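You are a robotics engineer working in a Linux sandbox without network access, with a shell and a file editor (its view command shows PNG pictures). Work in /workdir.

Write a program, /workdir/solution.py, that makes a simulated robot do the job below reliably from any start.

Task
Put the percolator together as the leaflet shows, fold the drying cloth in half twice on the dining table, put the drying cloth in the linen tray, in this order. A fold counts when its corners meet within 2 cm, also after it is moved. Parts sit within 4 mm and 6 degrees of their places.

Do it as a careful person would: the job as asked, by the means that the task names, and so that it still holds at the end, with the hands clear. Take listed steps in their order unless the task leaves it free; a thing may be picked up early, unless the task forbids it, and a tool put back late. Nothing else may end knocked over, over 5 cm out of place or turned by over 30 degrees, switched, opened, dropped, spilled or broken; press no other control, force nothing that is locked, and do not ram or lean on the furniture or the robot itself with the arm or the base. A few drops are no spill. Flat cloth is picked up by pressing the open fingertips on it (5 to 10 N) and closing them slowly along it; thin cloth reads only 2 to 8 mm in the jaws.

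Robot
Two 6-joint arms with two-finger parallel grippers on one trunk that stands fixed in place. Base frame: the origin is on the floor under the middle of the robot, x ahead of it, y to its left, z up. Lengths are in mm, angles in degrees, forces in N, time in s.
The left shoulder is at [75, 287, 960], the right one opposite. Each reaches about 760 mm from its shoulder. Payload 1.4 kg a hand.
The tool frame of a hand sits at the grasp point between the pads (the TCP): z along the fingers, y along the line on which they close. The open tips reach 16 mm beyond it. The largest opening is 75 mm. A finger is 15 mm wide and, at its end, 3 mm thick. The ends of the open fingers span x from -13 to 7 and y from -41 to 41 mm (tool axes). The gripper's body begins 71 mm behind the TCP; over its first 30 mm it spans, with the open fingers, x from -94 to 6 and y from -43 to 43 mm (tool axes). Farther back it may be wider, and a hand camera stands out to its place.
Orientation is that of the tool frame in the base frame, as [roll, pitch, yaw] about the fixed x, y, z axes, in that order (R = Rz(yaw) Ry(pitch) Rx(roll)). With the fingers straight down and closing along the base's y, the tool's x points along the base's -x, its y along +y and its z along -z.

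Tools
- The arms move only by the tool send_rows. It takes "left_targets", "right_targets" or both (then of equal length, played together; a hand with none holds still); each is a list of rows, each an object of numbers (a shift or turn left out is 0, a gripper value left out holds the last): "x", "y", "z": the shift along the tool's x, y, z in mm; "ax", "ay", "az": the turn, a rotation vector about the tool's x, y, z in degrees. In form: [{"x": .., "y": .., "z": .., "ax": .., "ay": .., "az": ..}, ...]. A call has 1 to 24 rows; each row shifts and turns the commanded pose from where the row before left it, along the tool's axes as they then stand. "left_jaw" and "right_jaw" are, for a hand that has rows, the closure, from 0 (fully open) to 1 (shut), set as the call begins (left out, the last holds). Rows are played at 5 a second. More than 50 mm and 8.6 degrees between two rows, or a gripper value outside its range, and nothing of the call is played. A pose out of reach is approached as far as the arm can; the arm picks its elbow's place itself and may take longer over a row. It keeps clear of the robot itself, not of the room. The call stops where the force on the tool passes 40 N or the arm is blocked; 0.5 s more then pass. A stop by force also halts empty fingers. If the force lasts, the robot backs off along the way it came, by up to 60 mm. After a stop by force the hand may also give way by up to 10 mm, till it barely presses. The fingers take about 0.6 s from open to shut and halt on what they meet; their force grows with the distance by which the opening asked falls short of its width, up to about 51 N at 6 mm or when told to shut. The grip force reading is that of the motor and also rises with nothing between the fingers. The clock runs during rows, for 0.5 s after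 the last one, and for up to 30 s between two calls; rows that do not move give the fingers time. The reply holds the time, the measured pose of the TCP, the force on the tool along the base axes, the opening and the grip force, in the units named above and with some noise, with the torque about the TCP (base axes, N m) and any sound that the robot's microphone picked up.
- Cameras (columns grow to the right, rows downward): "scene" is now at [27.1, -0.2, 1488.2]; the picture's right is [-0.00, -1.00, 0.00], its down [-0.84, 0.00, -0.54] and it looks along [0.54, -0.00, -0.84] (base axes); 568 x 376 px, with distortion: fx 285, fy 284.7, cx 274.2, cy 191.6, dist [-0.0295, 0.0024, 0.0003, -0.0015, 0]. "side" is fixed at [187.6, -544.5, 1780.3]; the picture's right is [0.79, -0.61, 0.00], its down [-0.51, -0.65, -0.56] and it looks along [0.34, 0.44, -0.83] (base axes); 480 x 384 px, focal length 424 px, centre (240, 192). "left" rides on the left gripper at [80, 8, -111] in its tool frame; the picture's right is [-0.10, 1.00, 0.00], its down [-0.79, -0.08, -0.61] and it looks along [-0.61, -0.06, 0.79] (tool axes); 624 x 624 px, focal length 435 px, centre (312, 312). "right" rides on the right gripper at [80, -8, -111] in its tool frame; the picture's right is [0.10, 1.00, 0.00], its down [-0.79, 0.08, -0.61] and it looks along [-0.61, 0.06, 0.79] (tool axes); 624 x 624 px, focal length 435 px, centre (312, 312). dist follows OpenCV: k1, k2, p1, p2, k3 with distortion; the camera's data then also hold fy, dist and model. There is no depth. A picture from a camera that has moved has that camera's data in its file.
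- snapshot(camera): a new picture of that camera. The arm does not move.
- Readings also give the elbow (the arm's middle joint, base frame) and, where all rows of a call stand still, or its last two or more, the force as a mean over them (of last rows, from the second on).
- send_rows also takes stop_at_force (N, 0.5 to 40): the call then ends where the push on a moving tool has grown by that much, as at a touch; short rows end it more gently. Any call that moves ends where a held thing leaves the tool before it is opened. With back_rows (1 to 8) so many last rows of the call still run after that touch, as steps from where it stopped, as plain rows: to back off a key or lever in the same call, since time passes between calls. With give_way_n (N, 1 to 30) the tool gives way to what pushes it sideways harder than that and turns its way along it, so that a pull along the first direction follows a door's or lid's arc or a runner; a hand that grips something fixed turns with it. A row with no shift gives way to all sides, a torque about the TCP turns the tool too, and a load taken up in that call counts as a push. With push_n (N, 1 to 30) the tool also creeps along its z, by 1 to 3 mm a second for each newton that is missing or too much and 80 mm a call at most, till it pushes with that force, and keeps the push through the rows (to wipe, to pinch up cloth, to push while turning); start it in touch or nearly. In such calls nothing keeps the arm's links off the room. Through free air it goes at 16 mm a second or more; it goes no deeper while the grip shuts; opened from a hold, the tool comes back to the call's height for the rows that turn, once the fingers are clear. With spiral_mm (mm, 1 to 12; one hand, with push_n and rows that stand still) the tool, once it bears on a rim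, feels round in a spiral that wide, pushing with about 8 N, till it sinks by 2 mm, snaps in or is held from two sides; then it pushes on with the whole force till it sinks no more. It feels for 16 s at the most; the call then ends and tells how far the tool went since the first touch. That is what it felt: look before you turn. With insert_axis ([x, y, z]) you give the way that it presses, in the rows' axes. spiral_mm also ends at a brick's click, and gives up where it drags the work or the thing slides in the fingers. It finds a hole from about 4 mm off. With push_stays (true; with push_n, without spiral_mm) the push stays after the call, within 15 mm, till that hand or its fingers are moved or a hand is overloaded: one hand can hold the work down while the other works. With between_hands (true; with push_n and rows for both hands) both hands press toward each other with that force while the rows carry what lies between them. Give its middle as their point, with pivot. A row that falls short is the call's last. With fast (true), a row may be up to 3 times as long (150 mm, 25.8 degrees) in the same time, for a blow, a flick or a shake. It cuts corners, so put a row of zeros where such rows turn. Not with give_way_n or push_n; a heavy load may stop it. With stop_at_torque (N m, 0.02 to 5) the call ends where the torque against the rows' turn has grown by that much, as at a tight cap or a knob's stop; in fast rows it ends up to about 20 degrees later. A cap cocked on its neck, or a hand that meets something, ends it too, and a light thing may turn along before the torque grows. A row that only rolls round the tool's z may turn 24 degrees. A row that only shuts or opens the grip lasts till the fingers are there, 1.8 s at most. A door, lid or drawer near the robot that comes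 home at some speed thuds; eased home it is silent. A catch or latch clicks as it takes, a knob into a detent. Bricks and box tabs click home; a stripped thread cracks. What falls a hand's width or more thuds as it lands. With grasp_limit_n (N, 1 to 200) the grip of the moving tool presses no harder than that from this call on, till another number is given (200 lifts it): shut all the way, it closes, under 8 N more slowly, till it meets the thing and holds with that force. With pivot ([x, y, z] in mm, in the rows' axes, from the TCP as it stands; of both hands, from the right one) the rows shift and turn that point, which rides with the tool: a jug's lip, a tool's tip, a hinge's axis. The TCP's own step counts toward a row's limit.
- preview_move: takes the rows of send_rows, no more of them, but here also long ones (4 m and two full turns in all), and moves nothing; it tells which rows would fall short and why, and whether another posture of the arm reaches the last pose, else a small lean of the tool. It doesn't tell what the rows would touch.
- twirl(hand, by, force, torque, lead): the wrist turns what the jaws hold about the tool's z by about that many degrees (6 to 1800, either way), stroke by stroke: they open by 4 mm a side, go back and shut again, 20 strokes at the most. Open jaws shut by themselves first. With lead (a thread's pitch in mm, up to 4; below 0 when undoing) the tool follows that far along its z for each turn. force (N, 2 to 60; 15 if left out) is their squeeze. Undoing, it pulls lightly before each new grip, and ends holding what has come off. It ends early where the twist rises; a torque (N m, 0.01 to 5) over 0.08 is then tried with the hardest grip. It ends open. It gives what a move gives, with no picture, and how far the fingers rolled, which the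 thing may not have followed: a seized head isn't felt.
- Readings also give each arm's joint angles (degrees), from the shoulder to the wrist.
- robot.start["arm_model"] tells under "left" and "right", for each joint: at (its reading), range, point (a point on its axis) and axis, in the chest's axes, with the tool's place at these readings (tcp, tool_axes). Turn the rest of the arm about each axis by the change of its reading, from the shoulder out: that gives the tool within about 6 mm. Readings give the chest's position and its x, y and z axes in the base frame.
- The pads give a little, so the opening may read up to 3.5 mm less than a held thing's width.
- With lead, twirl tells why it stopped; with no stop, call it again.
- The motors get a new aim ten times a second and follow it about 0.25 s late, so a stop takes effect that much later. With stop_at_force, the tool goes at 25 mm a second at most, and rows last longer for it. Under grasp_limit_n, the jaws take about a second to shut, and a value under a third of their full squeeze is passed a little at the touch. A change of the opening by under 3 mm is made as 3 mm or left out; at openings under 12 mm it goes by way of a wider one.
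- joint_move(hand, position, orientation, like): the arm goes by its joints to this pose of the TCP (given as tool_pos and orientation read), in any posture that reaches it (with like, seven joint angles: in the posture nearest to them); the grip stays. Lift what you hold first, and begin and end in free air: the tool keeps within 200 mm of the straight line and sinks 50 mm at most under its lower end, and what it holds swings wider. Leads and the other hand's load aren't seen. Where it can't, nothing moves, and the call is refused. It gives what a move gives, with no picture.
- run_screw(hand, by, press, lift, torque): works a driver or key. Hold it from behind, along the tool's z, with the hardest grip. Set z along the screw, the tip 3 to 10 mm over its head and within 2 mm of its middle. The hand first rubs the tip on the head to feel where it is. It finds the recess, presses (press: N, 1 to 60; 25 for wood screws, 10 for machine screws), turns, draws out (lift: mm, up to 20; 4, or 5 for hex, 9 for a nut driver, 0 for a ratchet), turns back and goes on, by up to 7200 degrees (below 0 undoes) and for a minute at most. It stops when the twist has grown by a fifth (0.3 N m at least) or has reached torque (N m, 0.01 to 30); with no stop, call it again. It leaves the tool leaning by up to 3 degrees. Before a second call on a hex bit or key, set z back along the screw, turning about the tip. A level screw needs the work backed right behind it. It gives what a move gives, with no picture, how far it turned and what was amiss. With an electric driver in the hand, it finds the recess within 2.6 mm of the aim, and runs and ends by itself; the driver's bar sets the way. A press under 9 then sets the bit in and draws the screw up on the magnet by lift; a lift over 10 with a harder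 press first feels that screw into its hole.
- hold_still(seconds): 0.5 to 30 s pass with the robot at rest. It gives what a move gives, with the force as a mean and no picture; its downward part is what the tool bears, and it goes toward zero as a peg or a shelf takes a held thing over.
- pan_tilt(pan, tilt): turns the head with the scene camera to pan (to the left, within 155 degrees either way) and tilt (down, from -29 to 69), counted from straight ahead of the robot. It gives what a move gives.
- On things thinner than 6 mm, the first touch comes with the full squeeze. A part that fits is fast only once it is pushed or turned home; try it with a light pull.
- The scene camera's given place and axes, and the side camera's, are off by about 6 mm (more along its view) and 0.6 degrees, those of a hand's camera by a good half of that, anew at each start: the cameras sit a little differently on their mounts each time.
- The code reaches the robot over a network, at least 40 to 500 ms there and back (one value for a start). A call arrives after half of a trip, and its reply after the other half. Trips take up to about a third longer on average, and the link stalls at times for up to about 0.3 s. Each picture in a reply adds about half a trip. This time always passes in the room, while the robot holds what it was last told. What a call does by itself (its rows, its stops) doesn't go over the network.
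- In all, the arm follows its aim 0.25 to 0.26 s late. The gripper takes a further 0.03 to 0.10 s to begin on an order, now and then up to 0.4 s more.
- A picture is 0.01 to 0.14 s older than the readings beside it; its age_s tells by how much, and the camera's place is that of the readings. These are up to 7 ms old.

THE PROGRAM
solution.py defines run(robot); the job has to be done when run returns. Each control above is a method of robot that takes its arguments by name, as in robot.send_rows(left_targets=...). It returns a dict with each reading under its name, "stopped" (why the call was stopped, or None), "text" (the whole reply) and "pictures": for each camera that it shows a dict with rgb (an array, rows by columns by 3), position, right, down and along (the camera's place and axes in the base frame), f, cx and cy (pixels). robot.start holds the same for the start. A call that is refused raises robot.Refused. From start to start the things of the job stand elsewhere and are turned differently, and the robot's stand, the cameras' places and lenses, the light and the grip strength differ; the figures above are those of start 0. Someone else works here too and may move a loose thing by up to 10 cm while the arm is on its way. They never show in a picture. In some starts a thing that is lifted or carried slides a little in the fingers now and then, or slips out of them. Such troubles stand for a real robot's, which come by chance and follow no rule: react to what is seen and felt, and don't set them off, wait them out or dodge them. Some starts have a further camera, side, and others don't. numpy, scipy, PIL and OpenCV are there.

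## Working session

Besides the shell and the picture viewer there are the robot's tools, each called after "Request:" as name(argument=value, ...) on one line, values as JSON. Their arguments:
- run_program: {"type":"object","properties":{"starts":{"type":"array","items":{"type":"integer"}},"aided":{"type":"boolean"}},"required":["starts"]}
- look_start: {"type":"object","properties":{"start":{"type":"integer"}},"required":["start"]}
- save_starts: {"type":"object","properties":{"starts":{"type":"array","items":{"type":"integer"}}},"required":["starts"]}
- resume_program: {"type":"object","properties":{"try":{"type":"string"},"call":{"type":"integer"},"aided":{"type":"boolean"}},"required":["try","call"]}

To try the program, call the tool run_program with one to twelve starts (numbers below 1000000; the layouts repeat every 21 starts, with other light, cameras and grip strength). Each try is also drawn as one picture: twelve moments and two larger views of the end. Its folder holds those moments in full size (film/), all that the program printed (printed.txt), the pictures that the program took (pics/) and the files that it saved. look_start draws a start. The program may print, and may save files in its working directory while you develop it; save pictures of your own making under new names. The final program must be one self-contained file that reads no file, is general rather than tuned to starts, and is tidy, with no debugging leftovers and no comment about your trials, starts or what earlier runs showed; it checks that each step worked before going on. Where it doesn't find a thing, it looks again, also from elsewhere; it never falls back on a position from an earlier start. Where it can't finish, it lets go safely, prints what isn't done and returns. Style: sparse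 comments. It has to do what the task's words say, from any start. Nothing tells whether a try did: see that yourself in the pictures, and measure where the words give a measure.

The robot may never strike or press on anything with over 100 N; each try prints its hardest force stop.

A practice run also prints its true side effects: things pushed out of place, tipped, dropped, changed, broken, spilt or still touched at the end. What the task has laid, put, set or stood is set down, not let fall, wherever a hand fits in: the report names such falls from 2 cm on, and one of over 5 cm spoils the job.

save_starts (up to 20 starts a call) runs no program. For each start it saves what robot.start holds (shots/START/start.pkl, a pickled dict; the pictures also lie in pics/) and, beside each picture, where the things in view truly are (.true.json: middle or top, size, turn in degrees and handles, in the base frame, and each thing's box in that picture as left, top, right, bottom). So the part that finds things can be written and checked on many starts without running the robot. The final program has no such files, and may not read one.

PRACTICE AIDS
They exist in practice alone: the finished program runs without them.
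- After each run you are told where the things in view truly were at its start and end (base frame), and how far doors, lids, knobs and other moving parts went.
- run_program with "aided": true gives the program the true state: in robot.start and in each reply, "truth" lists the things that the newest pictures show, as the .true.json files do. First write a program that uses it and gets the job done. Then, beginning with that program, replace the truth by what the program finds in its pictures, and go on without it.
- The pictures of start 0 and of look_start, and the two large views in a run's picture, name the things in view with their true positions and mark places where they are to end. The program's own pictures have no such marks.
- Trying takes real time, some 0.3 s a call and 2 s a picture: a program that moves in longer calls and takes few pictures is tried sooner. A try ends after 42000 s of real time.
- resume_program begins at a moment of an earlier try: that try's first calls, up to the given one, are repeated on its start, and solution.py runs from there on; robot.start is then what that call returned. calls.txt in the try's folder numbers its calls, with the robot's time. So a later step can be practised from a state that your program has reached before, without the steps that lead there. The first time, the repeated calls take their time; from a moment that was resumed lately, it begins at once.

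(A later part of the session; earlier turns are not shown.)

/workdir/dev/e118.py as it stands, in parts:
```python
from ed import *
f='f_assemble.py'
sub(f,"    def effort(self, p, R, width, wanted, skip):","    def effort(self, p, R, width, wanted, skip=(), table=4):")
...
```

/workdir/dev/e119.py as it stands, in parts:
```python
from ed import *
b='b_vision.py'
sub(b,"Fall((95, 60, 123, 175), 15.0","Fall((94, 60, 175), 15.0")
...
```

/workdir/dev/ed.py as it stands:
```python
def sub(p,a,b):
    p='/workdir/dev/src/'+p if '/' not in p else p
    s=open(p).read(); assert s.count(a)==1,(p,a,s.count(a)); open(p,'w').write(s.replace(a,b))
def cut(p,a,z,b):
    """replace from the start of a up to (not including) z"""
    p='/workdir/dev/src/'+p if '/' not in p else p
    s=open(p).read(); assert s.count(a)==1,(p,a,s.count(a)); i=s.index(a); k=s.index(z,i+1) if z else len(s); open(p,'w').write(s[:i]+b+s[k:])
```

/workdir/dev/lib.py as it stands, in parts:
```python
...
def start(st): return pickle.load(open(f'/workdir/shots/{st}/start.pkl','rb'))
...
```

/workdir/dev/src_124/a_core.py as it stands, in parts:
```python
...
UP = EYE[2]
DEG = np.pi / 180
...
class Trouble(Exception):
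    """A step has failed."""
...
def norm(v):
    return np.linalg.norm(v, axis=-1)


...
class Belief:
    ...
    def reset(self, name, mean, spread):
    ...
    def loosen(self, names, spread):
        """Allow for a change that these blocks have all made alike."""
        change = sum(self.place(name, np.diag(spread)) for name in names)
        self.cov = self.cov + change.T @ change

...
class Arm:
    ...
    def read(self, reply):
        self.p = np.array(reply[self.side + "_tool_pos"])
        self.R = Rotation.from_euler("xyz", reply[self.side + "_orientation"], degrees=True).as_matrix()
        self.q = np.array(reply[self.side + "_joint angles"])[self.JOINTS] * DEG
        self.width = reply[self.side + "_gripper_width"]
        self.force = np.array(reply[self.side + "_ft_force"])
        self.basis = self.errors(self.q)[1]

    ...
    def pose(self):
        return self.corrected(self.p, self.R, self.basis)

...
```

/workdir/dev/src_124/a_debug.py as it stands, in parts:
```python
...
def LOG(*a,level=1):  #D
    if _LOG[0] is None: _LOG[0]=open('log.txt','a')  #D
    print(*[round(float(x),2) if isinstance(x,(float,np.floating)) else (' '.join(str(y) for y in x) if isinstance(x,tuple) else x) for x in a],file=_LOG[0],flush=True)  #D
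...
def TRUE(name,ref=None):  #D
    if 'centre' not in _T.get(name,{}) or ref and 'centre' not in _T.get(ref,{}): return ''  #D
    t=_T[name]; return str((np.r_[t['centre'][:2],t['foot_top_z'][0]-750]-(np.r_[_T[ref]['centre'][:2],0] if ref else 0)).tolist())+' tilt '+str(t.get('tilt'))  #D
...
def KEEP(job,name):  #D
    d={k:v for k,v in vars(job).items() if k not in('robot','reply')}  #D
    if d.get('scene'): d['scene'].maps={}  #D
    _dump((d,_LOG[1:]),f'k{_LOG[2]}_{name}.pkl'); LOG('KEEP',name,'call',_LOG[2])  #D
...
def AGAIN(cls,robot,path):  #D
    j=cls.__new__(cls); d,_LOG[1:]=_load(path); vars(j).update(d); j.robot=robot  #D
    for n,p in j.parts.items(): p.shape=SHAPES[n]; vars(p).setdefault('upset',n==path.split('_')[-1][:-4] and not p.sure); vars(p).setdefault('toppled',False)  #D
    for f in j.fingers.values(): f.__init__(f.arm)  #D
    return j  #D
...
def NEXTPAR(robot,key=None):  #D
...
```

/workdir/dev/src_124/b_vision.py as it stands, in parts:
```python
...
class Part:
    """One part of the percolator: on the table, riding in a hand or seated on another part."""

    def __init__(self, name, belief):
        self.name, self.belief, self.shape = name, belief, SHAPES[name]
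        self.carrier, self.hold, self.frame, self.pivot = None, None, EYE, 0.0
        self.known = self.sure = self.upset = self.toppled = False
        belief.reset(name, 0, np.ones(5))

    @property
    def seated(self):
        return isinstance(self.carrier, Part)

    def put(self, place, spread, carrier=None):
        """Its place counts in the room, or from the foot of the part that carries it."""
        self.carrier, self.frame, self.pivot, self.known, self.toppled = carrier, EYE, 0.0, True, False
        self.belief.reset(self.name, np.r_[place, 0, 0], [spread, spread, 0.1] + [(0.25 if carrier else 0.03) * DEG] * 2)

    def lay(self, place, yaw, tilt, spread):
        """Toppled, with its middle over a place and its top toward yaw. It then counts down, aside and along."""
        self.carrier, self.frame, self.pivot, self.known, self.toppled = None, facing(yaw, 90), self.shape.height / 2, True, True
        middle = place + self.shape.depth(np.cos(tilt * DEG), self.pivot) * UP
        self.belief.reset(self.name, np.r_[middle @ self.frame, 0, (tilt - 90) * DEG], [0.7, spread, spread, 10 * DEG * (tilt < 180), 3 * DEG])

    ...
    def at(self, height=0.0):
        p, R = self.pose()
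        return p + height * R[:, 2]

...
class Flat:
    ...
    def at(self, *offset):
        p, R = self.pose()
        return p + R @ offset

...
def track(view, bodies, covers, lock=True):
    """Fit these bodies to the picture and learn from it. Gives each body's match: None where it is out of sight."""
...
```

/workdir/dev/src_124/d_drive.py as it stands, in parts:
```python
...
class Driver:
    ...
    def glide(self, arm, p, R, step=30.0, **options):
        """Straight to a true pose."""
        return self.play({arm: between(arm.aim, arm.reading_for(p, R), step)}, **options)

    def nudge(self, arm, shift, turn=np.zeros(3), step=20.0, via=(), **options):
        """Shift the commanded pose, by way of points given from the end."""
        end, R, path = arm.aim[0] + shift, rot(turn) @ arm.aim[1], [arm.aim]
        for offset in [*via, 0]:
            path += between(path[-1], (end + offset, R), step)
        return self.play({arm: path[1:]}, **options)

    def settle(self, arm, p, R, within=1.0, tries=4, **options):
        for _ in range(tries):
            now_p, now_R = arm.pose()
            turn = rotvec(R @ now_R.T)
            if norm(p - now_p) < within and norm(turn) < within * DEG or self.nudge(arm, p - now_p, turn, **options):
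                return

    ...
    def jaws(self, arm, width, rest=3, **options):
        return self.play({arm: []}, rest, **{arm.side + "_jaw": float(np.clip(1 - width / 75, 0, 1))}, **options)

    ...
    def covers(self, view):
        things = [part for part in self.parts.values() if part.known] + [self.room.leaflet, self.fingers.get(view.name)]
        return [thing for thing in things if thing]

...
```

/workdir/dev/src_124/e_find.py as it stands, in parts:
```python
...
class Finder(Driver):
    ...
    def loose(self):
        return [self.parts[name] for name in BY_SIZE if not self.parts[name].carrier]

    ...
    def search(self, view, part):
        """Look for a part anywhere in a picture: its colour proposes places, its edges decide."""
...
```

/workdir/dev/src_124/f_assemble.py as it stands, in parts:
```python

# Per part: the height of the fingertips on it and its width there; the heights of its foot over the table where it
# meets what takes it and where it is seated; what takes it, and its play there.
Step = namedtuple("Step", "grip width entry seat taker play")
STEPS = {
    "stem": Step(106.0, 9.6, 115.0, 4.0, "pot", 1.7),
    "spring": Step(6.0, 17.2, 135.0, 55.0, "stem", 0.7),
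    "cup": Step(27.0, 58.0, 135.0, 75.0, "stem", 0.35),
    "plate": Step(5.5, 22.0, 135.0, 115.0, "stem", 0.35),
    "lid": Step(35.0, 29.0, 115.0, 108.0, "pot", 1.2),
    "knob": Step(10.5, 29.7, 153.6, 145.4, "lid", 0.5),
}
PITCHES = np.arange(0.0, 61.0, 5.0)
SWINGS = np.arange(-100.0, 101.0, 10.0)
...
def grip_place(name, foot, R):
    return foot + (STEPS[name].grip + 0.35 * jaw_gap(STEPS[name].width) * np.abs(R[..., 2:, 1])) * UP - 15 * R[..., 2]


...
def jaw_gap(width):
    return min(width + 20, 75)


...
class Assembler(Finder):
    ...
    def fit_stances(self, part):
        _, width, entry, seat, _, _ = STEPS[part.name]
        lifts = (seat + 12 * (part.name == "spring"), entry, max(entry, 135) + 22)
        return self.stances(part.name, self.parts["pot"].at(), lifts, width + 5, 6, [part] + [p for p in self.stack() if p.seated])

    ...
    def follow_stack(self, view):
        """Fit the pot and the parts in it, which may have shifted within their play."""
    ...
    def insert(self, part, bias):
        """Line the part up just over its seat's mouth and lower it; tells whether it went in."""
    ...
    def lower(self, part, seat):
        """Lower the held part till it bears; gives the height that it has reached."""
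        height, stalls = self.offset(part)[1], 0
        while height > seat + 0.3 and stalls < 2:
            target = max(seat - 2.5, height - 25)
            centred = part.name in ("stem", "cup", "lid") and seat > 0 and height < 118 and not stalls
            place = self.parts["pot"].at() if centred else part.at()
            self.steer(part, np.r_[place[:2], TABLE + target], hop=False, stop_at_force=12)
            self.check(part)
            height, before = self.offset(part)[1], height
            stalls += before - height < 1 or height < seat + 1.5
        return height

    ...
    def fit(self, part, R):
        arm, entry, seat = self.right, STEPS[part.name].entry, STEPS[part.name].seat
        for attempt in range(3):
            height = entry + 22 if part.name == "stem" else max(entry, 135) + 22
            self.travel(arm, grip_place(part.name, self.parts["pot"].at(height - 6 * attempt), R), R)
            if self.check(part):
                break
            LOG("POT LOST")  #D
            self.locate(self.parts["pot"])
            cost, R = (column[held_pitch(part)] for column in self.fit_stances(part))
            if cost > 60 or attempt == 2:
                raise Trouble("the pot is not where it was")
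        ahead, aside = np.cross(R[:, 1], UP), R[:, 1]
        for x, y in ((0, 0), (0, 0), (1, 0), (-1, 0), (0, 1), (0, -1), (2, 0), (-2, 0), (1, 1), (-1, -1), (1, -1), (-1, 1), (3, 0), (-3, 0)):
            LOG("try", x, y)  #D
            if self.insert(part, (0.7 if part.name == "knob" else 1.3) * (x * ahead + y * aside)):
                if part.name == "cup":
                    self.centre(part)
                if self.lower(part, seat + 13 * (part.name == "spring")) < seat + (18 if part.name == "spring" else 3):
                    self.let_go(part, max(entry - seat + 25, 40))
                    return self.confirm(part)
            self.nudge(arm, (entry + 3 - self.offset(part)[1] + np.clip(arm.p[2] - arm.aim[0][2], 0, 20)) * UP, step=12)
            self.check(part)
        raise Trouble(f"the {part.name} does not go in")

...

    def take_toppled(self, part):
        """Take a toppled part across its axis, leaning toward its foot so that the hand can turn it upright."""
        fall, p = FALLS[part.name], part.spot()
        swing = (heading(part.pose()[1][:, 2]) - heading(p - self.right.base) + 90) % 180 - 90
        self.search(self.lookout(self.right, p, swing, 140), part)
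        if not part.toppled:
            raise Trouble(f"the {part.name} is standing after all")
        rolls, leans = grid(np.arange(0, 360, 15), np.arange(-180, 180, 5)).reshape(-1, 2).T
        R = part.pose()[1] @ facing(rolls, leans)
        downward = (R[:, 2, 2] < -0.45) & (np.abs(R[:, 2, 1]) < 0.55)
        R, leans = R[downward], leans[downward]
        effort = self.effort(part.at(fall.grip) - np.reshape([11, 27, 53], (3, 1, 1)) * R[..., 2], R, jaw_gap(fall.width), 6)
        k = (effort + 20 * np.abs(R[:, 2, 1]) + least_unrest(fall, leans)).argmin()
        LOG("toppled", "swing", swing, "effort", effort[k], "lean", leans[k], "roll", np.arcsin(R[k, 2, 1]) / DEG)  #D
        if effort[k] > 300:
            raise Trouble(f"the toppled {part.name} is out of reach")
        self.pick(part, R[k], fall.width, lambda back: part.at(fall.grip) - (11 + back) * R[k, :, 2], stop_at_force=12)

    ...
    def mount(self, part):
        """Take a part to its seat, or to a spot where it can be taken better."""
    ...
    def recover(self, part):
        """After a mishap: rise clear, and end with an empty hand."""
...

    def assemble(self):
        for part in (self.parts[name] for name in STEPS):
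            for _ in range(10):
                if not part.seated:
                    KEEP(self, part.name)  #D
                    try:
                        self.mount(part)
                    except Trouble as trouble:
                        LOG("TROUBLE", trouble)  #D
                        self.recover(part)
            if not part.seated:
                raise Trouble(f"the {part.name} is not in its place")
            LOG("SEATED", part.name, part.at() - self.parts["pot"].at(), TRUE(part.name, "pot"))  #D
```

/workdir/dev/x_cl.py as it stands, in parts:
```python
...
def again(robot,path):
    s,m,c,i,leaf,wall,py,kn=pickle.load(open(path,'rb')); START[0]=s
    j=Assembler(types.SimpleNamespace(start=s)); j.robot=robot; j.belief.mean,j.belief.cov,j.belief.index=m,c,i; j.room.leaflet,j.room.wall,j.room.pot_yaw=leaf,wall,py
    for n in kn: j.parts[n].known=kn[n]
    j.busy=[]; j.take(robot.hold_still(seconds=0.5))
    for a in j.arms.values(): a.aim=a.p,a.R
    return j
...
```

```bash
cd /workdir && cp -r dev/src dev/src_128 && python3 - <<'EOF'
import sys; sys.path.insert(0,'dev')
from ed import *
F='f_assemble.py'
cut(F,'# Per part: the height of the fingertips','PITCHES =',
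'''# Per part: the height of the fingertips on it and its width there; the heights of its foot over the table where it
# meets what takes it and where it is seated; how far over its seat it may be let go; what takes it, and its play there.
Step = namedtuple("Step", "grip width entry seat slack taker play")
STEPS = {
    "stem": Step(106.0, 9.6, 115.0, 4.0, 3.0, "pot", 1.7),
    "spring": Step(6.0, 17.2, 135.0, 55.0, 18.0, "stem", 0.7),
    "cup": Step(27.0, 58.0, 135.0, 75.0, 3.0, "stem", 0.35),
    "plate": Step(5.5, 22.0, 135.0, 115.0, 3.0, "stem", 0.35),
    "lid": Step(35.0, 29.0, 115.0, 108.0, 3.0, "pot", 1.2),
    "knob": Step(10.5, 29.7, 153.6, 145.4, 5.5, "lid", 0.5),
}
''')
sub(F,'_, width, entry, seat, _, _ = STEPS[part.name]','_, width, entry, seat, *_ = STEPS[part.name]')
sub(F,'while height > seat + 0.3 and stalls < 2:','while height > seat + 0.3 and stalls < (1 if part.name == "knob" else 2):')
sub(F,'< seat + (18 if part.name == "spring" else 3):','< seat + STEPS[part.name].slack:')
sub(F,'''    def take_toppled(self, part):''','''    def level_lid(self):
        """A lid that has been cocked by the knob is drawn back to the middle of the pot, where it drops."""
        arm, lid = self.right, self.parts["lid"]
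        for _ in range(4):
            view, R = self.view("right"), arm.pose()[1]
            self.follow_stack(view)
            self.belief.loosen(["lid"], [1, 1, 1.5, 3 * DEG, 3 * DEG])
            track(view, [lid], self.covers(view))
            LOG("lid", self.belief["lid"][:3], self.belief["lid"][3:] / DEG, TRUE("lid", "pot"))  #D
            if norm(self.belief["lid"][3:]) < 2.5 * DEG:
                return
            LOG("TROUBLE lid cocked")  #D
            self.jaws(arm, jaw_gap(STEPS["lid"].width))
            self.glide(arm, grip_place("lid", lid.at(3), R), R, 12, stop_at_force=12)
            self.settle(arm, grip_place("lid", lid.at(3), R), R, stop_at_force=12)
            self.jaws(arm, 0, rest=8, grasp_limit_n=12)
            self.nudge(arm, 1.2 * (self.parts["pot"].at() - lid.at()) * [1, 1, 0] + 2 * UP, rest=2)
            self.jaws(arm, STEPS["knob"].width + 7, rest=5)
            self.nudge(arm, 45 * UP, step=15)
        raise Trouble("the lid does not lie level")

    def take_toppled(self, part):''')
cut(F,'    def assemble(self):','            LOG("SEATED"','''    def assemble(self):
        for part in (self.parts[name] for name in STEPS):
            patience = 10
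            while not part.seated:
                if patience <= 0:
                    raise Trouble(f"the {part.name} could not be put in its place" if part.known else f"the {part.name} is lost")
                KEEP(self, part.name)  #D
                try:
                    self.mount(part)
                except Trouble as trouble:
                    LOG("TROUBLE", trouble)  #D
                    self.recover(part)
                patience -= 1 if part.known else 4
''')
open('dev/src/'+F,'a').write('        self.level_lid()\n')
EOF
tail -22 dev/src/f_assemble.py
cat > dev/x41.py <<'EOF'


def checkpoint(robot,cls):
    import glob,re
    for f in sorted(glob.glob('/workdir/runs/*/k*.pkl'))[::-1]:
        if int(f.split('/')[3][:3])<95: break
        try: j=AGAIN(cls,robot,f)
        except Exception: continue
        if max(norm(a.p-robot.start[a.side+'_tool_pos']) for a in j.arms.values())<0.6:
            LOG('FROM',f); NEXTPAR(robot,re.search(r'start(\d+)',f)[1]); return j,f.split('_')[-1][:-4]
    raise Exception('no checkpoint')
def run(robot):
    j,name=checkpoint(robot,Job)
    try: j.assemble()
    except Trouble as e: print('GAVE UP',e); LOG('GAVE UP',e)
EOF
./par.sh "{'*':[{}]}"; cd dev && python3 build.py x41.py
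```

```text
            self.locate(self.parts["pot"])
            k = held_pitch(part)
            choices = [(cost[k], R[k], spot) for spot in self.free_spots(part, 4) for cost, R in [self.pick_stances(part, spot)]]
            if choices:
                _, R, spot = min(choices, key=lambda choice: choice[0])
                self.set_down(part, spot, R)

    def assemble(self):
        for part in (self.parts[name] for name in STEPS):
            patience = 10
            while not part.seated:
                if patience <= 0:
                    raise Trouble(f"the {part.name} could not be put in its place" if part.known else f"the {part.name} is lost")
                KEEP(self, part.name)  #D
                try:
                    self.mount(part)
                except Trouble as trouble:
                    LOG("TROUBLE", trouble)  #D
                    self.recover(part)
                patience -= 1 if part.known else 4
            LOG("SEATED", part.name, part.at() - self.parts["pot"].at(), TRUE(part.name, "pot"))  #D
        self.level_lid()
2296 lines
```

Request:
resume_program(try="125_start173", call=316, aided=true)

```text
start 173: the program ran to its end; ended at 477 s after 36 calls; force stops 0; side effects: none; picture: runs/129_start173/film.png
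truly, at the start (base frame, mm): coffee pot middle [438.0, -215.0, 807.0], turned -6.0 degrees; pump stem middle [495.0, -369.0, 815.0], turned -104.0 degrees; copper spring middle [374.0, -349.0, 760.0], turned -15.0 degrees; coffee filter cup middle [296.0, -333.0, 770.0], turned -115.0 degrees; spreader plate middle [278.0, -228.0, 757.0], turned -151.0 degrees; coffee pot lid middle [723.0, -226.0, 773.0], turned -28.0 degrees; amber knob middle [619.0, -134.0, 765.0], turned -70.0 degrees; drying cloth middle [411.0, 92.0, 751.0], its own corners [[243.0, -97.0, 751.0], [523.0, -127.0, 751.0], [571.0, 273.0, 751.0], [291.0, 303.0, 751.0]], 100% lying open; dining table top [521.0, 80.0, 750.0], turned -90.0 degrees; linen tray top [425.0, 466.0, 757.0], turned -83.0 degrees
truly, at the end (base frame, mm): coffee pot middle [439.0, -215.0, 807.0], turned -6.0 degrees; pump stem middle [440.0, -215.0, 819.0], turned -84.0 degrees; copper spring middle [441.0, -215.0, 815.0], turned 16.0 degrees; coffee filter cup middle [441.0, -214.0, 845.0], turned -82.0 degrees; spreader plate middle [441.0, -215.0, 872.0], turned 144.0 degrees; coffee pot lid middle [443.0, -215.0, 885.0], turned -32.0 degrees; amber knob middle [439.0, -215.0, 914.0], turned -88.0 degrees; drying cloth middle [411.0, 92.0, 751.0], its own corners [[243.0, -97.0, 751.0], [523.0, -127.0, 751.0], [571.0, 273.0, 751.0], [291.0, 303.0, 751.0]], 100% lying open; dining table top [521.0, 80.0, 750.0], turned -90.0 degrees; linen tray top [425.0, 466.0, 757.0], turned -83.0 degrees; linen tray middle [425.0, 466.0, 765.0], turned -83.0 degrees
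GAVE UP the lid does not lie level
```

```bash
cd /workdir && cat runs/129_start173/log.txt | cut -c1-200; cat vv.py | head -30
```

```text
FROM /workdir/runs/125_start173/k316_assembled.pkl
PAR 173 {}
SEATED stem [-0. -0.  4.] 
SEATED spring [-0.02 -0.02 55.  ] 
SEATED cup [-0.03 -0.03 75.  ] 
SEATED plate [ -0.04  -0.04 115.  ] 
SEATED lid [  2.93   0.12 108.07] 
SEATED knob [  2.55   0.9  145.39] 
lid [  3.3   -0.76 111.71] [-0.66 -4.9 ] [3.0, 0.0, 106.0] tilt 5
TROUBLE lid cocked
   t 417.5 r [ 433.3 -218.2  946. ] [-1.3  0.1 -1.5] [-2.   0.1 -0.3] 49.5
   t 419.8 r [ 432.1 -219.2  913.9] [-1.3  0.3  1.3] [0.4 0.3 0.6] 49.5
   t 420.9 r [ 432.1 -219.9  910.8] [-2.7 -0.1 -0.5] [-0.2  0.3  0.4] 49.5
   t 421.9 r [ 433.9 -219.   913.1] [-2.3  0.4  0.1] [-1.2  0.1 -0.8] 49.5
   t 425.6 r [ 434.1 -218.   913.3] [-2.1  1.4  0.3] [-0.9  0.3  0.1] 28.7
   t 426.9 r [ 433.2 -217.8  914.3] [ 1.1  0.7 -0.7] [ 1.4 -0.1  0. ] 28.7
   t 428.5 r [ 432.4 -218.3  912.9] [ 0.2  0.2 -2.1] [ 0.3  0.2 -0.2] 36.7
   t 430.2 r [ 430.3 -219.6  956.5] [-2.1 -0.9 -3.5] [ 0.  -1.2  0.5] 36.7
lid [  3.92  -0.63 111.73] [-0.82 -4.91] [3.0, 0.0, 106.0] tilt 5
TROUBLE lid cocked
   t 432.2 r [ 431.  -219.6  959.6] [-1.5 -0.7 -1. ] [-0.7 -0.5  0.2] 48.6
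   t 435.0 r [ 433.8 -219.2  913.6] [-0.5  0.1  0.9] [ 0.2 -0.4  0.8] 48.6
   t 436.1 r [ 434.1 -219.6  912.7] [-0.8 -0.1  1. ] [-0.3 -0.7 -0.3] 48.6
   t 439.7 r [ 433.  -218.1  910.9] [-1.9  1.4 -0.8] [-0.5 -0.2  0. ] 28.7
   t 441.0 r [ 431.1 -217.6  912.5] [ 0.9  1.1 -1.2] [ 0.5  0.  -0.4] 28.7
   t 442.8 r [ 430.  -218.4  911.6] [-0.2  0.3 -2.1] [ 0.  -0.3 -0.5] 36.7
   t 444.5 r [ 429.8 -219.2  954.8] [-0.6 -0.3 -3.9] [-0.8  0.7  0. ] 36.7
lid [  5.92   0.32 111.83] [ 0.87 -7.99] [4.0, 0.0, 103.0] tilt 8
TROUBLE lid cocked
   t 446.6 r [ 429.5 -219.6  956.1] [-1.1 -0.6 -2.6] [-0.6 -0.9  0.4] 48.6
   t 449.3 r [ 434.4 -219.   913.6] [-1.7 -0.6  0.9] [0.3 0.1 1.1] 48.6
   t 450.4 r [ 435.3 -218.9  910. ] [-2.7 -1.1 -1.7] [-0.5  0.3 -0.1] 48.6
   t 451.4 r [ 436.9 -218.2  911.6] [-2.  -1.  -2.8] [-0.4 -0.4  0.4] 48.6
   t 452.5 r [ 436.9 -218.5  911.8] [-1.3 -1.1 -3.7] [0.9 0.1 0.6] 48.6
   t 453.6 r [ 437.1 -218.2  913.3] [-0.3 -0.8 -3.2] [ 0.7  0.1 -0.5] 48.6
   t 457.2 r [ 436.  -217.4  913.8] [-1.4 -0.  -2.6] [-0.4 -0.8  0.6] 28.6
   t 458.5 r [ 431.9 -217.9  917.7] [ 1.6 -0.1 -0.8] [1.3 0.9 0. ] 28.6
   t 460.4 r [ 429.7 -218.1  916. ] [-0.6 -0.3 -2.5] [ 0.  -0.3 -1.1] 36.6
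   t 462.0 r [ 428.4 -218.8  960.4] [-2.1 -0.8 -3.1] [-0.5 -0.3 -0.2] 36.6
lid [  5.32  -0.02 111.96] [ 0.31 -6.43] [4.0, 0.0, 104.0] tilt 7
TROUBLE lid cocked
   t 464.1 r [ 429.1 -219.1  962.6] [-1.5 -0.7 -1.1] [-0.8  0.6 -0.4] 48.5
   t 467.0 r [ 436.  -219.   914.7] [ 0.3 -0.7  2. ] [-0.6 -0.1  0.5] 48.5
   t 468.0 r [ 435.7 -218.6  912.3] [ 0.3 -1.1  1.6] [0.4 0.  0.2] 48.5
   t 471.9 r [ 435.4 -218.2  910.9] [-0.1 -0.7  0.3] [-0.2 -0.1  1.2] 29.1
   t 473.2 r [ 431.9 -217.8  913. ] [ 2.8 -0.3  0.3] [1.1 1.1 1.1] 28.9
   t 475.0 r [ 431.2 -217.7  912.8] [ 2.1 -0.2  0.1] [-0.2 -1.3 -0.3] 36.9
   t 476.7 r [ 427.3 -218.9  953.6] [-2.1 -1.2 -4. ] [-0.4  0.4 -0.2] 36.9
GAVE UP the lid does not lie level
import sys,cv2,numpy as np,glob
sys.path.insert(0,'dev'); from mont import mont
# vv.py run cols size x y half calls...
d=glob.glob('runs/'+sys.argv[1])[0]; cols,size,x,y,h=map(int,sys.argv[2:7]); ims=[]
for k in sys.argv[7:]:
    im=cv2.imread(f'{d}/v{int(k):03d}.jpg'); im=im[max(0,y-h):y+h,max(0,x-h):x+h]
    ims.append(np.uint8(255*(im[::-1,::-1]/255)**.75) if im.shape[0]==im.shape[1] else im)
mont(ims,'pics/m.png',cols,size,sys.argv[7:])
```

```bash
cd /workdir && cat dev/src/c_room.py; sed -n 1,252p dev/src/a_core.py | sed -n 95,252p
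```

```text
def box_distance(points, middle, half, yaw=0.0):
    beyond = np.abs((points - middle) @ rot(UP * yaw * DEG)) - half
    return norm(np.maximum(beyond, 0)) + np.minimum(beyond.max(-1), 0)


def hand_balls(arm, width):
    """Balls (x, y, z, radius) that outline a hand in its tool frame."""
    balls = []
    for z, side in itertools.product(np.r_[16:-50:-4, -57, -63, -69], (-1, 1)):
        thick, far = (np.interp(z, Fingers.DEPTHS, v) for v in (Fingers.THICKNESS, Fingers.FAR_SIDE))
        corners = [(5.4, thick), (far, 0), (far, thick)] + [(5.4, 0), (far / 3, thick), (far / 1.5, thick)] * int(z % 12 == 4 or z < -50)
        balls += [(x, side * (width / 2 + y), z, 0) for x, y in corners]
    balls += [(x, y, -76, 10) for x in (-86, -65, -44, -23, -2) for y in (-36, -12, 12, 36)]
    balls += [(x, y, -102, 16) for x in (-80, -44, -8) for y in (-30, 30)]
    balls += [(-44, 0, -125, 36), (-44, 0, -165, 36), (5, 0, -130, 13), (30, 0, -130, 13), (55, 0, -130, 13)]
    return np.array(balls + [(87, -9 * arm.mirror, -123, 20)])


class Room:
    """What stands about, for keeping the arms clear of it."""

    def __init__(self, belief):
        self.parts = {name: Part(name, belief) for name in SHAPES}
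        self.arms = {}
        self.pot_yaw, self.leaflet, self.tray = 0.0, None, Tray("tray", belief)

    def standing(self):
        return [part for part in self.parts.values() if part.known and not isinstance(part.carrier, Arm)]

    def wings(self, points):
        """From these points to the pot's spout and handle."""
        x, y, z = np.moveaxis((points - self.parts["pot"].at()) @ rot(UP * self.pot_yaw * DEG), -1, 0)
        beyond = np.hypot(np.maximum(np.abs(x) - 85, 0), np.maximum(np.abs(z - 68) - 39, 0))
        return np.hypot(np.hypot(beyond, np.maximum(52 - np.abs(x), 0)), y) - 8 + 1000 * (not self.parts["pot"].known)

    def distance(self, points, skip=()):
        """From these points to the nearest thing other than the table."""
        gaps = [box_distance(points, [0, 0, 600], [162, 470, 268]), self.wings(points)]
        for part in self.standing():
            if part not in skip:
                p, R = part.pose()
                gaps.append(part.shape.distance((points - p) @ R))
        if self.leaflet:
            gaps.append(self.leaflet.distance(points))
        if self.tray.known and self.tray not in skip:
            p, R = self.tray.pose()
            gaps.append(box_distance(points, p, np.r_[Tray.HALF, Tray.HEIGHT], heading(R[:, 0])))
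        return np.min(gaps, 0)

    def balls(self, arm, q, width=None, load=True):
        """Centres and radii of the balls that outline an arm and its load, for a batch of joint angles."""
        p, R, axes, joints = arm.true_chain(q)
        balls = hand_balls(arm, arm.width if width is None else width)
        if load and arm.load:
            (tool_p, tool_R), (load_p, load_R) = arm.pose(), arm.load.pose()
            skin = np.array([r * level(yaw) + z * UP for r, z in arm.load.shape.section if z == 0 or r > 20
                             for yaw in range(0, 360, 45)])
            balls = np.vstack([balls, np.c_[(skin @ load_R.T + load_p - tool_p) @ tool_R, np.zeros(len(skin))]])
        links = np.concatenate([joints[..., 3:5, :], joints[..., 4:5, :] - 25 * axes[..., 4:5, :] * arm.mirror,
                                (joints[..., 2:3, :] + 2 * joints[..., 3:4, :]) / 3], -2)
        centres = np.concatenate([balls[:, :3] @ R.swapaxes(-1, -2) + p[..., None, :], links], -2)
        return centres, np.r_[balls[:, 3], 45, 38, 38, 42]

    def clearance(self, arm, q, width=None, skip=(), load=True, table=0.0):
        """Least gap between an arm and all else; the fingers' gap to the table counts as greater by `table`."""
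        centres, radii = self.balls(arm, q, width, load)
        gaps = np.minimum(self.distance(centres, skip), centres[..., 2] - TABLE + table * (radii == 0)) - radii
        gaps = np.minimum(gaps, norm((centres - arm.base)[..., :2]) - radii - 32 + np.maximum(centres[..., 2] - 1050, 0))
        other = self.arms["left" if arm.side == "right" else "right"]
        theirs, their_radii = self.balls(other, other.q)
        big, their_big = radii > 15, their_radii > 15
        apart = norm(centres[..., big, None, :] - theirs[their_big]) - radii[big, None] - their_radii[their_big]
        return np.minimum(gaps.min(-1), apart.min((-1, -2)) - 25)

    def route(self, arm, goal, margin=20.0):
        """Joint angles from here to the goal, by way of raised poses where the direct way is not clear."""
        ends, stops = np.array([arm.q, goal]), []
        for q in ends:
            p, R = arm.true_chain(q)[:2]
            inward = unit((arm.base - p) * [1, 1, 0])
            shifts = [up * UP + back * inward for up in (30, 70, 120, 180, 250) for back in (0, 50, 120)]
            stops.append([q] + list(arm.solve(p + np.array(shifts), R, lever=25)[0]))
        allowed = np.minimum(self.clearance(arm, ends) - 0.5, margin)
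        tips, known = arm.true_chain(ends)[0], {}

        def leg(a, b):
            if (a, b) not in known:
                first, last = stops[a[0]][a[1]], stops[b[0]][b[1]]
                qs = np.linspace(first, last, int(np.abs(last - first).max() / 0.03) + 2)
                away = norm(arm.true_chain(qs)[0][:, None] - tips)
                wanted = np.minimum((allowed + 0.25 * np.maximum(away - 25, 0)).min(1), margin)
                known[a, b] = (self.clearance(arm, qs) - wanted).min(), qs
            return known[a, b]

        places = [arm.true_chain(np.array(qs))[0] for qs in stops]
        # A load goes straight up to its height before it goes sideways.
        slant = bool(arm.load) * 3 * (norm((places[0] - tips[0])[:, :2]) + np.maximum(tips[1, 2] - places[0][:, 2], 0))
        ways = sorted(itertools.product(range(len(stops[0])), repeat=2), key=lambda w: slant[w[0]] + norm(
            np.diff([tips[0], places[0][w[0]], places[1][w[1]], tips[1]], axis=0)).sum())
        best = -np.inf, None
        for i, j in ways:
            legs, worst = [((0, 0), (0, i)), ((1, j), (1, 0)), ((0, i), (1, j))], np.inf
            for a, b in legs:
                worst = min(worst, leg(a, b)[0]) if worst > best[0] else worst
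            if worst > best[0]:
                best = worst, np.vstack([leg(*legs[k])[1] for k in (0, 2, 1)])
            if worst >= 0:
                break
        LOG("route", i, j, round(best[0], 1), allowed)  #D
        if best[0] < -0.8 * margin:
            raise Trouble(f"no clear way for the {arm.side} arm")
        return best[1]
        whole = np.zeros((len(block), len(self.mean)))
        whole[:, self.index[name]] = block
        return whole

    def save(self):
        return self.mean.copy(), self.cov.copy()

    def restore(self, saved):
        self.mean, self.cov = saved[0].copy(), saved[1].copy()

    def update(self, prior, rows, misses):
        """One Gauss-Newton step from the prior; rows and misses are in standard deviations."""
        mean, cov = prior
        basis, rows = np.linalg.qr(rows)
        misses = basis.T @ misses + rows @ (self.mean - mean)
        gain = np.linalg.solve(rows @ cov @ rows.T + np.eye(len(rows)), rows @ cov).T
        keep = np.eye(len(mean)) - gain @ rows
        self.mean, self.cov = mean + gain @ misses, keep @ cov @ keep.T + gain @ gain.T


class Arm:
    """Kinematics of one arm, and where its tool truly is."""

    JOINTS = [0, 1, 3, 4, 5, 6]
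    MASSES = np.triu(np.tile([1.2, 1.0, 0.4, 0.4, 0.7], (5, 1)))
    ERRORS = np.r_[np.array([0.9, 0.3, 0.35, 4.0, 2.4, 2.2]) * DEG,      # zero points
                   np.array([0.05, 0.04, 0.27, 0.9, 0.5]) * DEG,         # sag per N m
                   np.full(5, 0.15 * DEG),                               # backlash
                   20, 6, 3.5, 0.4 * DEG, 0.6 * DEG,                     # place of the base
                   0.8, 0.8, 0.8,                                        # link lengths
                   4, 4, 4,                                              # drift as the elbow straightens
                   1.2, 1.2, 1.2, np.full(3, 0.3 * DEG)]                 # seat of the hand
    SOFTNESS = np.array([0.7, 0.72, 0.75, 4.8, 4.3, 4.5]) * DEG           # give per N m
    PLAY = np.r_[np.array([0.09, 0.015, 0.025, 0.04, 0.07, 0.04]) * DEG, 0.2, 0.2, 0.2]

    def __init__(self, side, start, belief):
        self.side, self.belief = side, belief
        self.mirror = 1 if side == "right" else -1
        model, chest = start["arm_model"][side], np.array(start["chest position"])
        self.zero = np.array(model["at"])[self.JOINTS] * DEG
        self.limits = (np.array(model["range"])[self.JOINTS] + [[3, -3], [3, -3], [12, -3], [3, -3], [4, -4], [4, -4]]).T * DEG
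        self.points = np.array(model["point"])[self.JOINTS] + chest
        self.axes = unit(np.array(model["axis"])[self.JOINTS])
        self.skews = [skew(axis) for axis in self.axes]
        self.tcp = np.array(model["tcp"]) + chest
        self.tcp_axes = rot(rotvec(np.array(model["tool_axes"]).T))
        self.base = self.points[0]
        self.read(start)
        p, R = picture_pose(start["pictures"][side])
        self.mount = (p - self.p) @ self.R, self.R.T @ R
        self.aim, self.load = (self.p, self.R), None
        belief.reset(side, 0, self.ERRORS)
        belief.reset(side + " play", 0, self.PLAY)
        belief.reset(side + " mount", 0, [4, 3.5, 4.5] + [0.35 * DEG] * 3)
        # Over the middle of the table, the readings are off by degrees but only by a few millimetres.
        for offset in ([330, 0, 830], [440, 110, 830], [440, -110, 830]):
            chain, (basis, _) = self.errors(self.solve(self.base * [1, 1, 0] + offset, facing(0, 5))[0])
            belief.update(belief.save(), belief.place(side, (basis[:, :3] + np.cross(basis[:, 3:], chain[0])).T / 4), np.zeros(3))
        self.first_doubt = belief.cov[belief.index[side], belief.index[side]].copy()

    def doubt(self):
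        """Trust what has been learned about this arm a little less."""
        block = self.belief.index[self.side]
        self.belief.cov[block, block] += 0.1 * self.first_doubt

    def read(self, reply):
        self.p = np.array(reply[self.side + "_tool_pos"])
        self.R = Rotation.from_euler("xyz", reply[self.side + "_orientation"], degrees=True).as_matrix()
        self.q = np.array(reply[self.side + "_joint angles"])[self.JOINTS] * DEG
        self.width = reply[self.side + "_gripper_width"]
        self.force = np.array(reply[self.side + "_ft_force"])
        self.basis = self.errors(self.q)[1]

    def chain(self, q):
        """Tool place, tool axes, joint axes and joint points for a batch of joint angles."""
        R, shift, axes, points = np.broadcast_to(EYE, q.shape[:-1] + (3, 3)), 0, [], []
        for i, K in enumerate(self.skews):
            axes.append(R @ self.axes[i])
            points.append(R @ self.points[i] + shift)
            angle = (q[..., i] - self.zero[i])[..., None, None]
            R = R @ (EYE + np.sin(angle) * K + (1 - np.cos(angle)) * (K @ K))
            shift = points[-1] - R @ self.points[i]
        return R @ self.tcp + shift, R @ self.tcp_axes, np.stack(axes, -2), np.stack(points, -2)

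    def errors(self, q):
        """The chain at these joint angles, and the tool's twists per unit of each arm error and of play."""
        p, R, axes, points = chain = self.chain(q)
        joints = np.concatenate([np.cross(points, axes), axes], -1)
        centres = np.concatenate([(points[..., 1:3, :] + points[..., 2:4, :]) / 2, points[..., 4:, :],
                                  (p + R @ [-40, 0, -90])[..., None, :]], -2)
        levers = self.MASSES @ centres - self.MASSES.sum(1)[:, None] * points[..., 1:, :]
        torque = -0.00981 * np.cross(axes[..., 1:, :], levers)[..., 2:]
        links = unit(np.diff(points[..., 1:5, :], axis=-2)) @ np.eye(3, 6)
        base = np.broadcast_to(twists(self.base, EYE).T, joints.shape)
        drift = np.eye(3, 6) * np.maximum(1.5 - q[..., 2, None, None] / (60 * DEG), 0) ** 3
        loaded, tool = joints[..., 1:, :], R.swapaxes(-1, -2)
        seat = [tool @ np.eye(3, 6), np.concatenate([np.cross(p[..., None, :], tool), tool], -1)]
        return chain, (np.concatenate([joints, loaded * torque, loaded * np.tanh(torque / 0.05), base[..., :5, :], links, drift, *seat], -2),
                       np.concatenate([joints, base[..., :3, :]], -2))

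    def corrected(self, p, R, basis):
        twist = self.belief[self.side] @ basis[0] + self.belief[self.side + " play"] @ basis[1]
        return p + twist[..., :3] + np.cross(twist[..., 3:], p), rot(twist[..., 3:]) @ R

    def pose(self):
        return self.corrected(self.p, self.R, self.basis)

    def tip(self):
        p, R = self.pose()
        return p + 16 * R[:, 2]

    def twist(self):
        return self.belief.place(self.side, self.basis[0].T) + self.belief.place(self.side + " play", self.basis[1].T)

    def true_chain(self, q):
        chain, basis = self.errors(q)
        return self.corrected(*chain[:2], basis) + chain[2:]

    def solve(self, p, R, lever=200.0, chain=None):
        """Joint angles for a batch of true poses, and by how much they miss; a short lever lets the tool lean."""
        p, R = np.broadcast_arrays(np.asarray(p, float)[..., None], R)
        p = p[..., 0]
        q = np.zeros(p.shape[:-1] + (6,)) + np.array([0, 30, 90, 45, 90, 0]) * DEG
        q[..., 0] = heading(p - 150 * R[..., 2] - self.base) * DEG * self.axes[0, 2]
        for k in range(24):
            p0, R0, axes, points = (chain or self.true_chain)(q) if k > 5 else self.chain(q)
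            miss = np.concatenate([p - p0, lever * rotvec(R @ R0.swapaxes(-1, -2))], -1)[..., None]
            if k > 5 and np.abs(miss).max() < 0.03:
                break
            J = np.concatenate([np.cross(axes, p0[..., None, :] - points), lever * axes], -1)
            pull = (J @ miss)[..., 0]
            J = J * ~((q <= self.limits[0]) & (pull < 0) | (q >= self.limits[1]) & (pull > 0))[..., None]
            step = np.linalg.solve(J @ J.swapaxes(-1, -2) + 100 * np.eye(6), J @ miss)[..., 0]
            q = np.clip(q + step / np.maximum(1, np.abs(step).max(-1, keepdims=True) / 0.35), *self.limits)
        return q, norm(miss[..., 0])

    def stance(self, tip, R, chain=None):
        """The pose nearest to these tool axes in which the fingertips reach this place."""
        for _ in range(2):
            R = (chain or self.true_chain)(self.solve(tip - 16 * R[..., 2], R, 25, chain)[0])[1]
        return tip - 16 * R[..., 2], R

    def lead(self, force):
        """The shift and turn of the command that make the fingertips press with this force where they are."""
        p, R, axes, points = self.chain(self.q)
        led_p, led_R = self.chain(self.q + self.SOFTNESS * (np.cross(axes, self.tip() - points) @ force) / 1000)[:2]
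        return led_p - p, led_R @ R.T

    def reading_for(self, p, R):
        """What the readings say when the tool is truly at these poses."""
        chain, basis = self.errors(self.solve(p, R)[0])
        true_p, true_R = self.corrected(*chain[:2], basis)
        return p + chain[0] - true_p, chain[1] @ true_R.swapaxes(-1, -2) @ R


def picture_pose(picture):
    axes = np.array([picture["right"], picture["down"], picture["along"]], float).T
    return np.array(picture["position"], float), rot(rotvec(axes))
```

```bash
cd /workdir && python3 - <<'EOF'
import sys; sys.path.insert(0,'dev')
from ed import *
F='f_assemble.py'
cut(F,'    def level_lid(self):','    def take_toppled(self, part):','''    def lid_is_level(self):
        lid, view = self.parts["lid"], self.view("right")
        self.follow_stack(view)
        self.belief.loosen(["lid"], [1, 1, 1.5, 3 * DEG, 3 * DEG])
        track(view, [lid], self.covers(view))
        LOG("lid", self.belief["lid"][:3], self.belief["lid"][3:] / DEG, TRUE("lid", "pot"))  #D
        return norm(self.belief["lid"][3:]) < 2.5 * DEG

''')
s=open('dev/src/'+F).read()
s=s[:s.index('    def assemble(self):')]+'''    def seat(self, part):
        patience = 10
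        while not part.seated:
            if patience <= 0:
                raise Trouble(f"the {part.name} could not be put in its place" if part.known else f"the {part.name} is lost")
            KEEP(self, part.name)  #D
            try:
                self.mount(part)
            except Trouble as trouble:
                LOG("TROUBLE", trouble)  #D
                self.recover(part)
            patience -= 1 if part.known else 4
        LOG("SEATED", part.name, part.at() - self.parts["pot"].at(), TRUE(part.name, "pot"))  #D

    def assemble(self):
        """Seat the parts in their order. A lid that the knob has cocked is lifted and put in again."""
        for name in STEPS:
            self.seat(self.parts[name])
        for _ in range(3):
            if self.lid_is_level():
                return
            LOG("TROUBLE lid cocked")  #D
            self.parts["lid"].unseat()
            self.seat(self.parts["lid"])
        if not self.lid_is_level():
            raise Trouble("the lid does not lie level")
'''
open('dev/src/'+F,'w').write(s)
sub('b_vision.py','''    def put(self, place, spread, carrier=None):''','''    @property
    def in_hand(self):
        return self.carrier.in_hand if self.seated else bool(self.carrier)

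    def put(self, place, spread, carrier=None):''')
sub('b_vision.py','''    def lay(self, place, yaw, tilt, spread):''','''    def unseat(self):
        """It stays as it is, but counts as loose."""
        state, self.carrier = np.r_[self.at(), self.belief[self.name][3:]], None
        self.belief.reset(self.name, state, [1, 1, 0.5, 0.5 * DEG, 0.5 * DEG])

    def lay(self, place, yaw, tilt, spread):''')
sub('c_room.py','part.known and not isinstance(part.carrier, Arm)]','part.known and not part.in_hand]')
EOF
./par.sh "{'*':[{}]}"; cd dev && python3 build.py x41.py
```

```text
2303 lines
```

Request:
resume_program(try="125_start173", call=316, aided=true)

```text
start 173: the program ran to its end; ended at 719 s after 299 calls; force stops 0; side effects: none; picture: runs/130_start173/film.png
truly, at the start (base frame, mm): coffee pot middle [438.0, -215.0, 807.0], turned -6.0 degrees; pump stem middle [495.0, -369.0, 815.0], turned -104.0 degrees; copper spring middle [374.0, -349.0, 760.0], turned -15.0 degrees; coffee filter cup middle [296.0, -333.0, 770.0], turned -115.0 degrees; spreader plate middle [278.0, -228.0, 757.0], turned -151.0 degrees; coffee pot lid middle [723.0, -226.0, 773.0], turned -28.0 degrees; amber knob middle [619.0, -134.0, 765.0], turned -70.0 degrees; drying cloth middle [411.0, 92.0, 751.0], its own corners [[243.0, -97.0, 751.0], [523.0, -127.0, 751.0], [571.0, 273.0, 751.0], [291.0, 303.0, 751.0]], 100% lying open; dining table top [521.0, 80.0, 750.0], turned -90.0 degrees; linen tray top [425.0, 466.0, 757.0], turned -83.0 degrees
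truly, at the end (base frame, mm): coffee pot middle [439.0, -215.0, 807.0], turned -6.0 degrees; coffee pot lid middle [442.0, -215.0, 885.0], turned -31.0 degrees; amber knob middle [414.0, -342.0, 764.0], turned -118.0 degrees; drying cloth middle [411.0, 92.0, 751.0], its own corners [[243.0, -97.0, 751.0], [523.0, -127.0, 751.0], [571.0, 273.0, 751.0], [291.0, 303.0, 751.0]], 100% lying open; dining table top [521.0, 80.0, 750.0], turned -90.0 degrees; linen tray top [425.0, 466.0, 757.0], turned -83.0 degrees; linen tray middle [425.0, 466.0, 765.0], turned -83.0 degrees; leaflet middle [699.0, 131.0, 883.0], turned -89.0 degrees
GAVE UP the lid is lost
```

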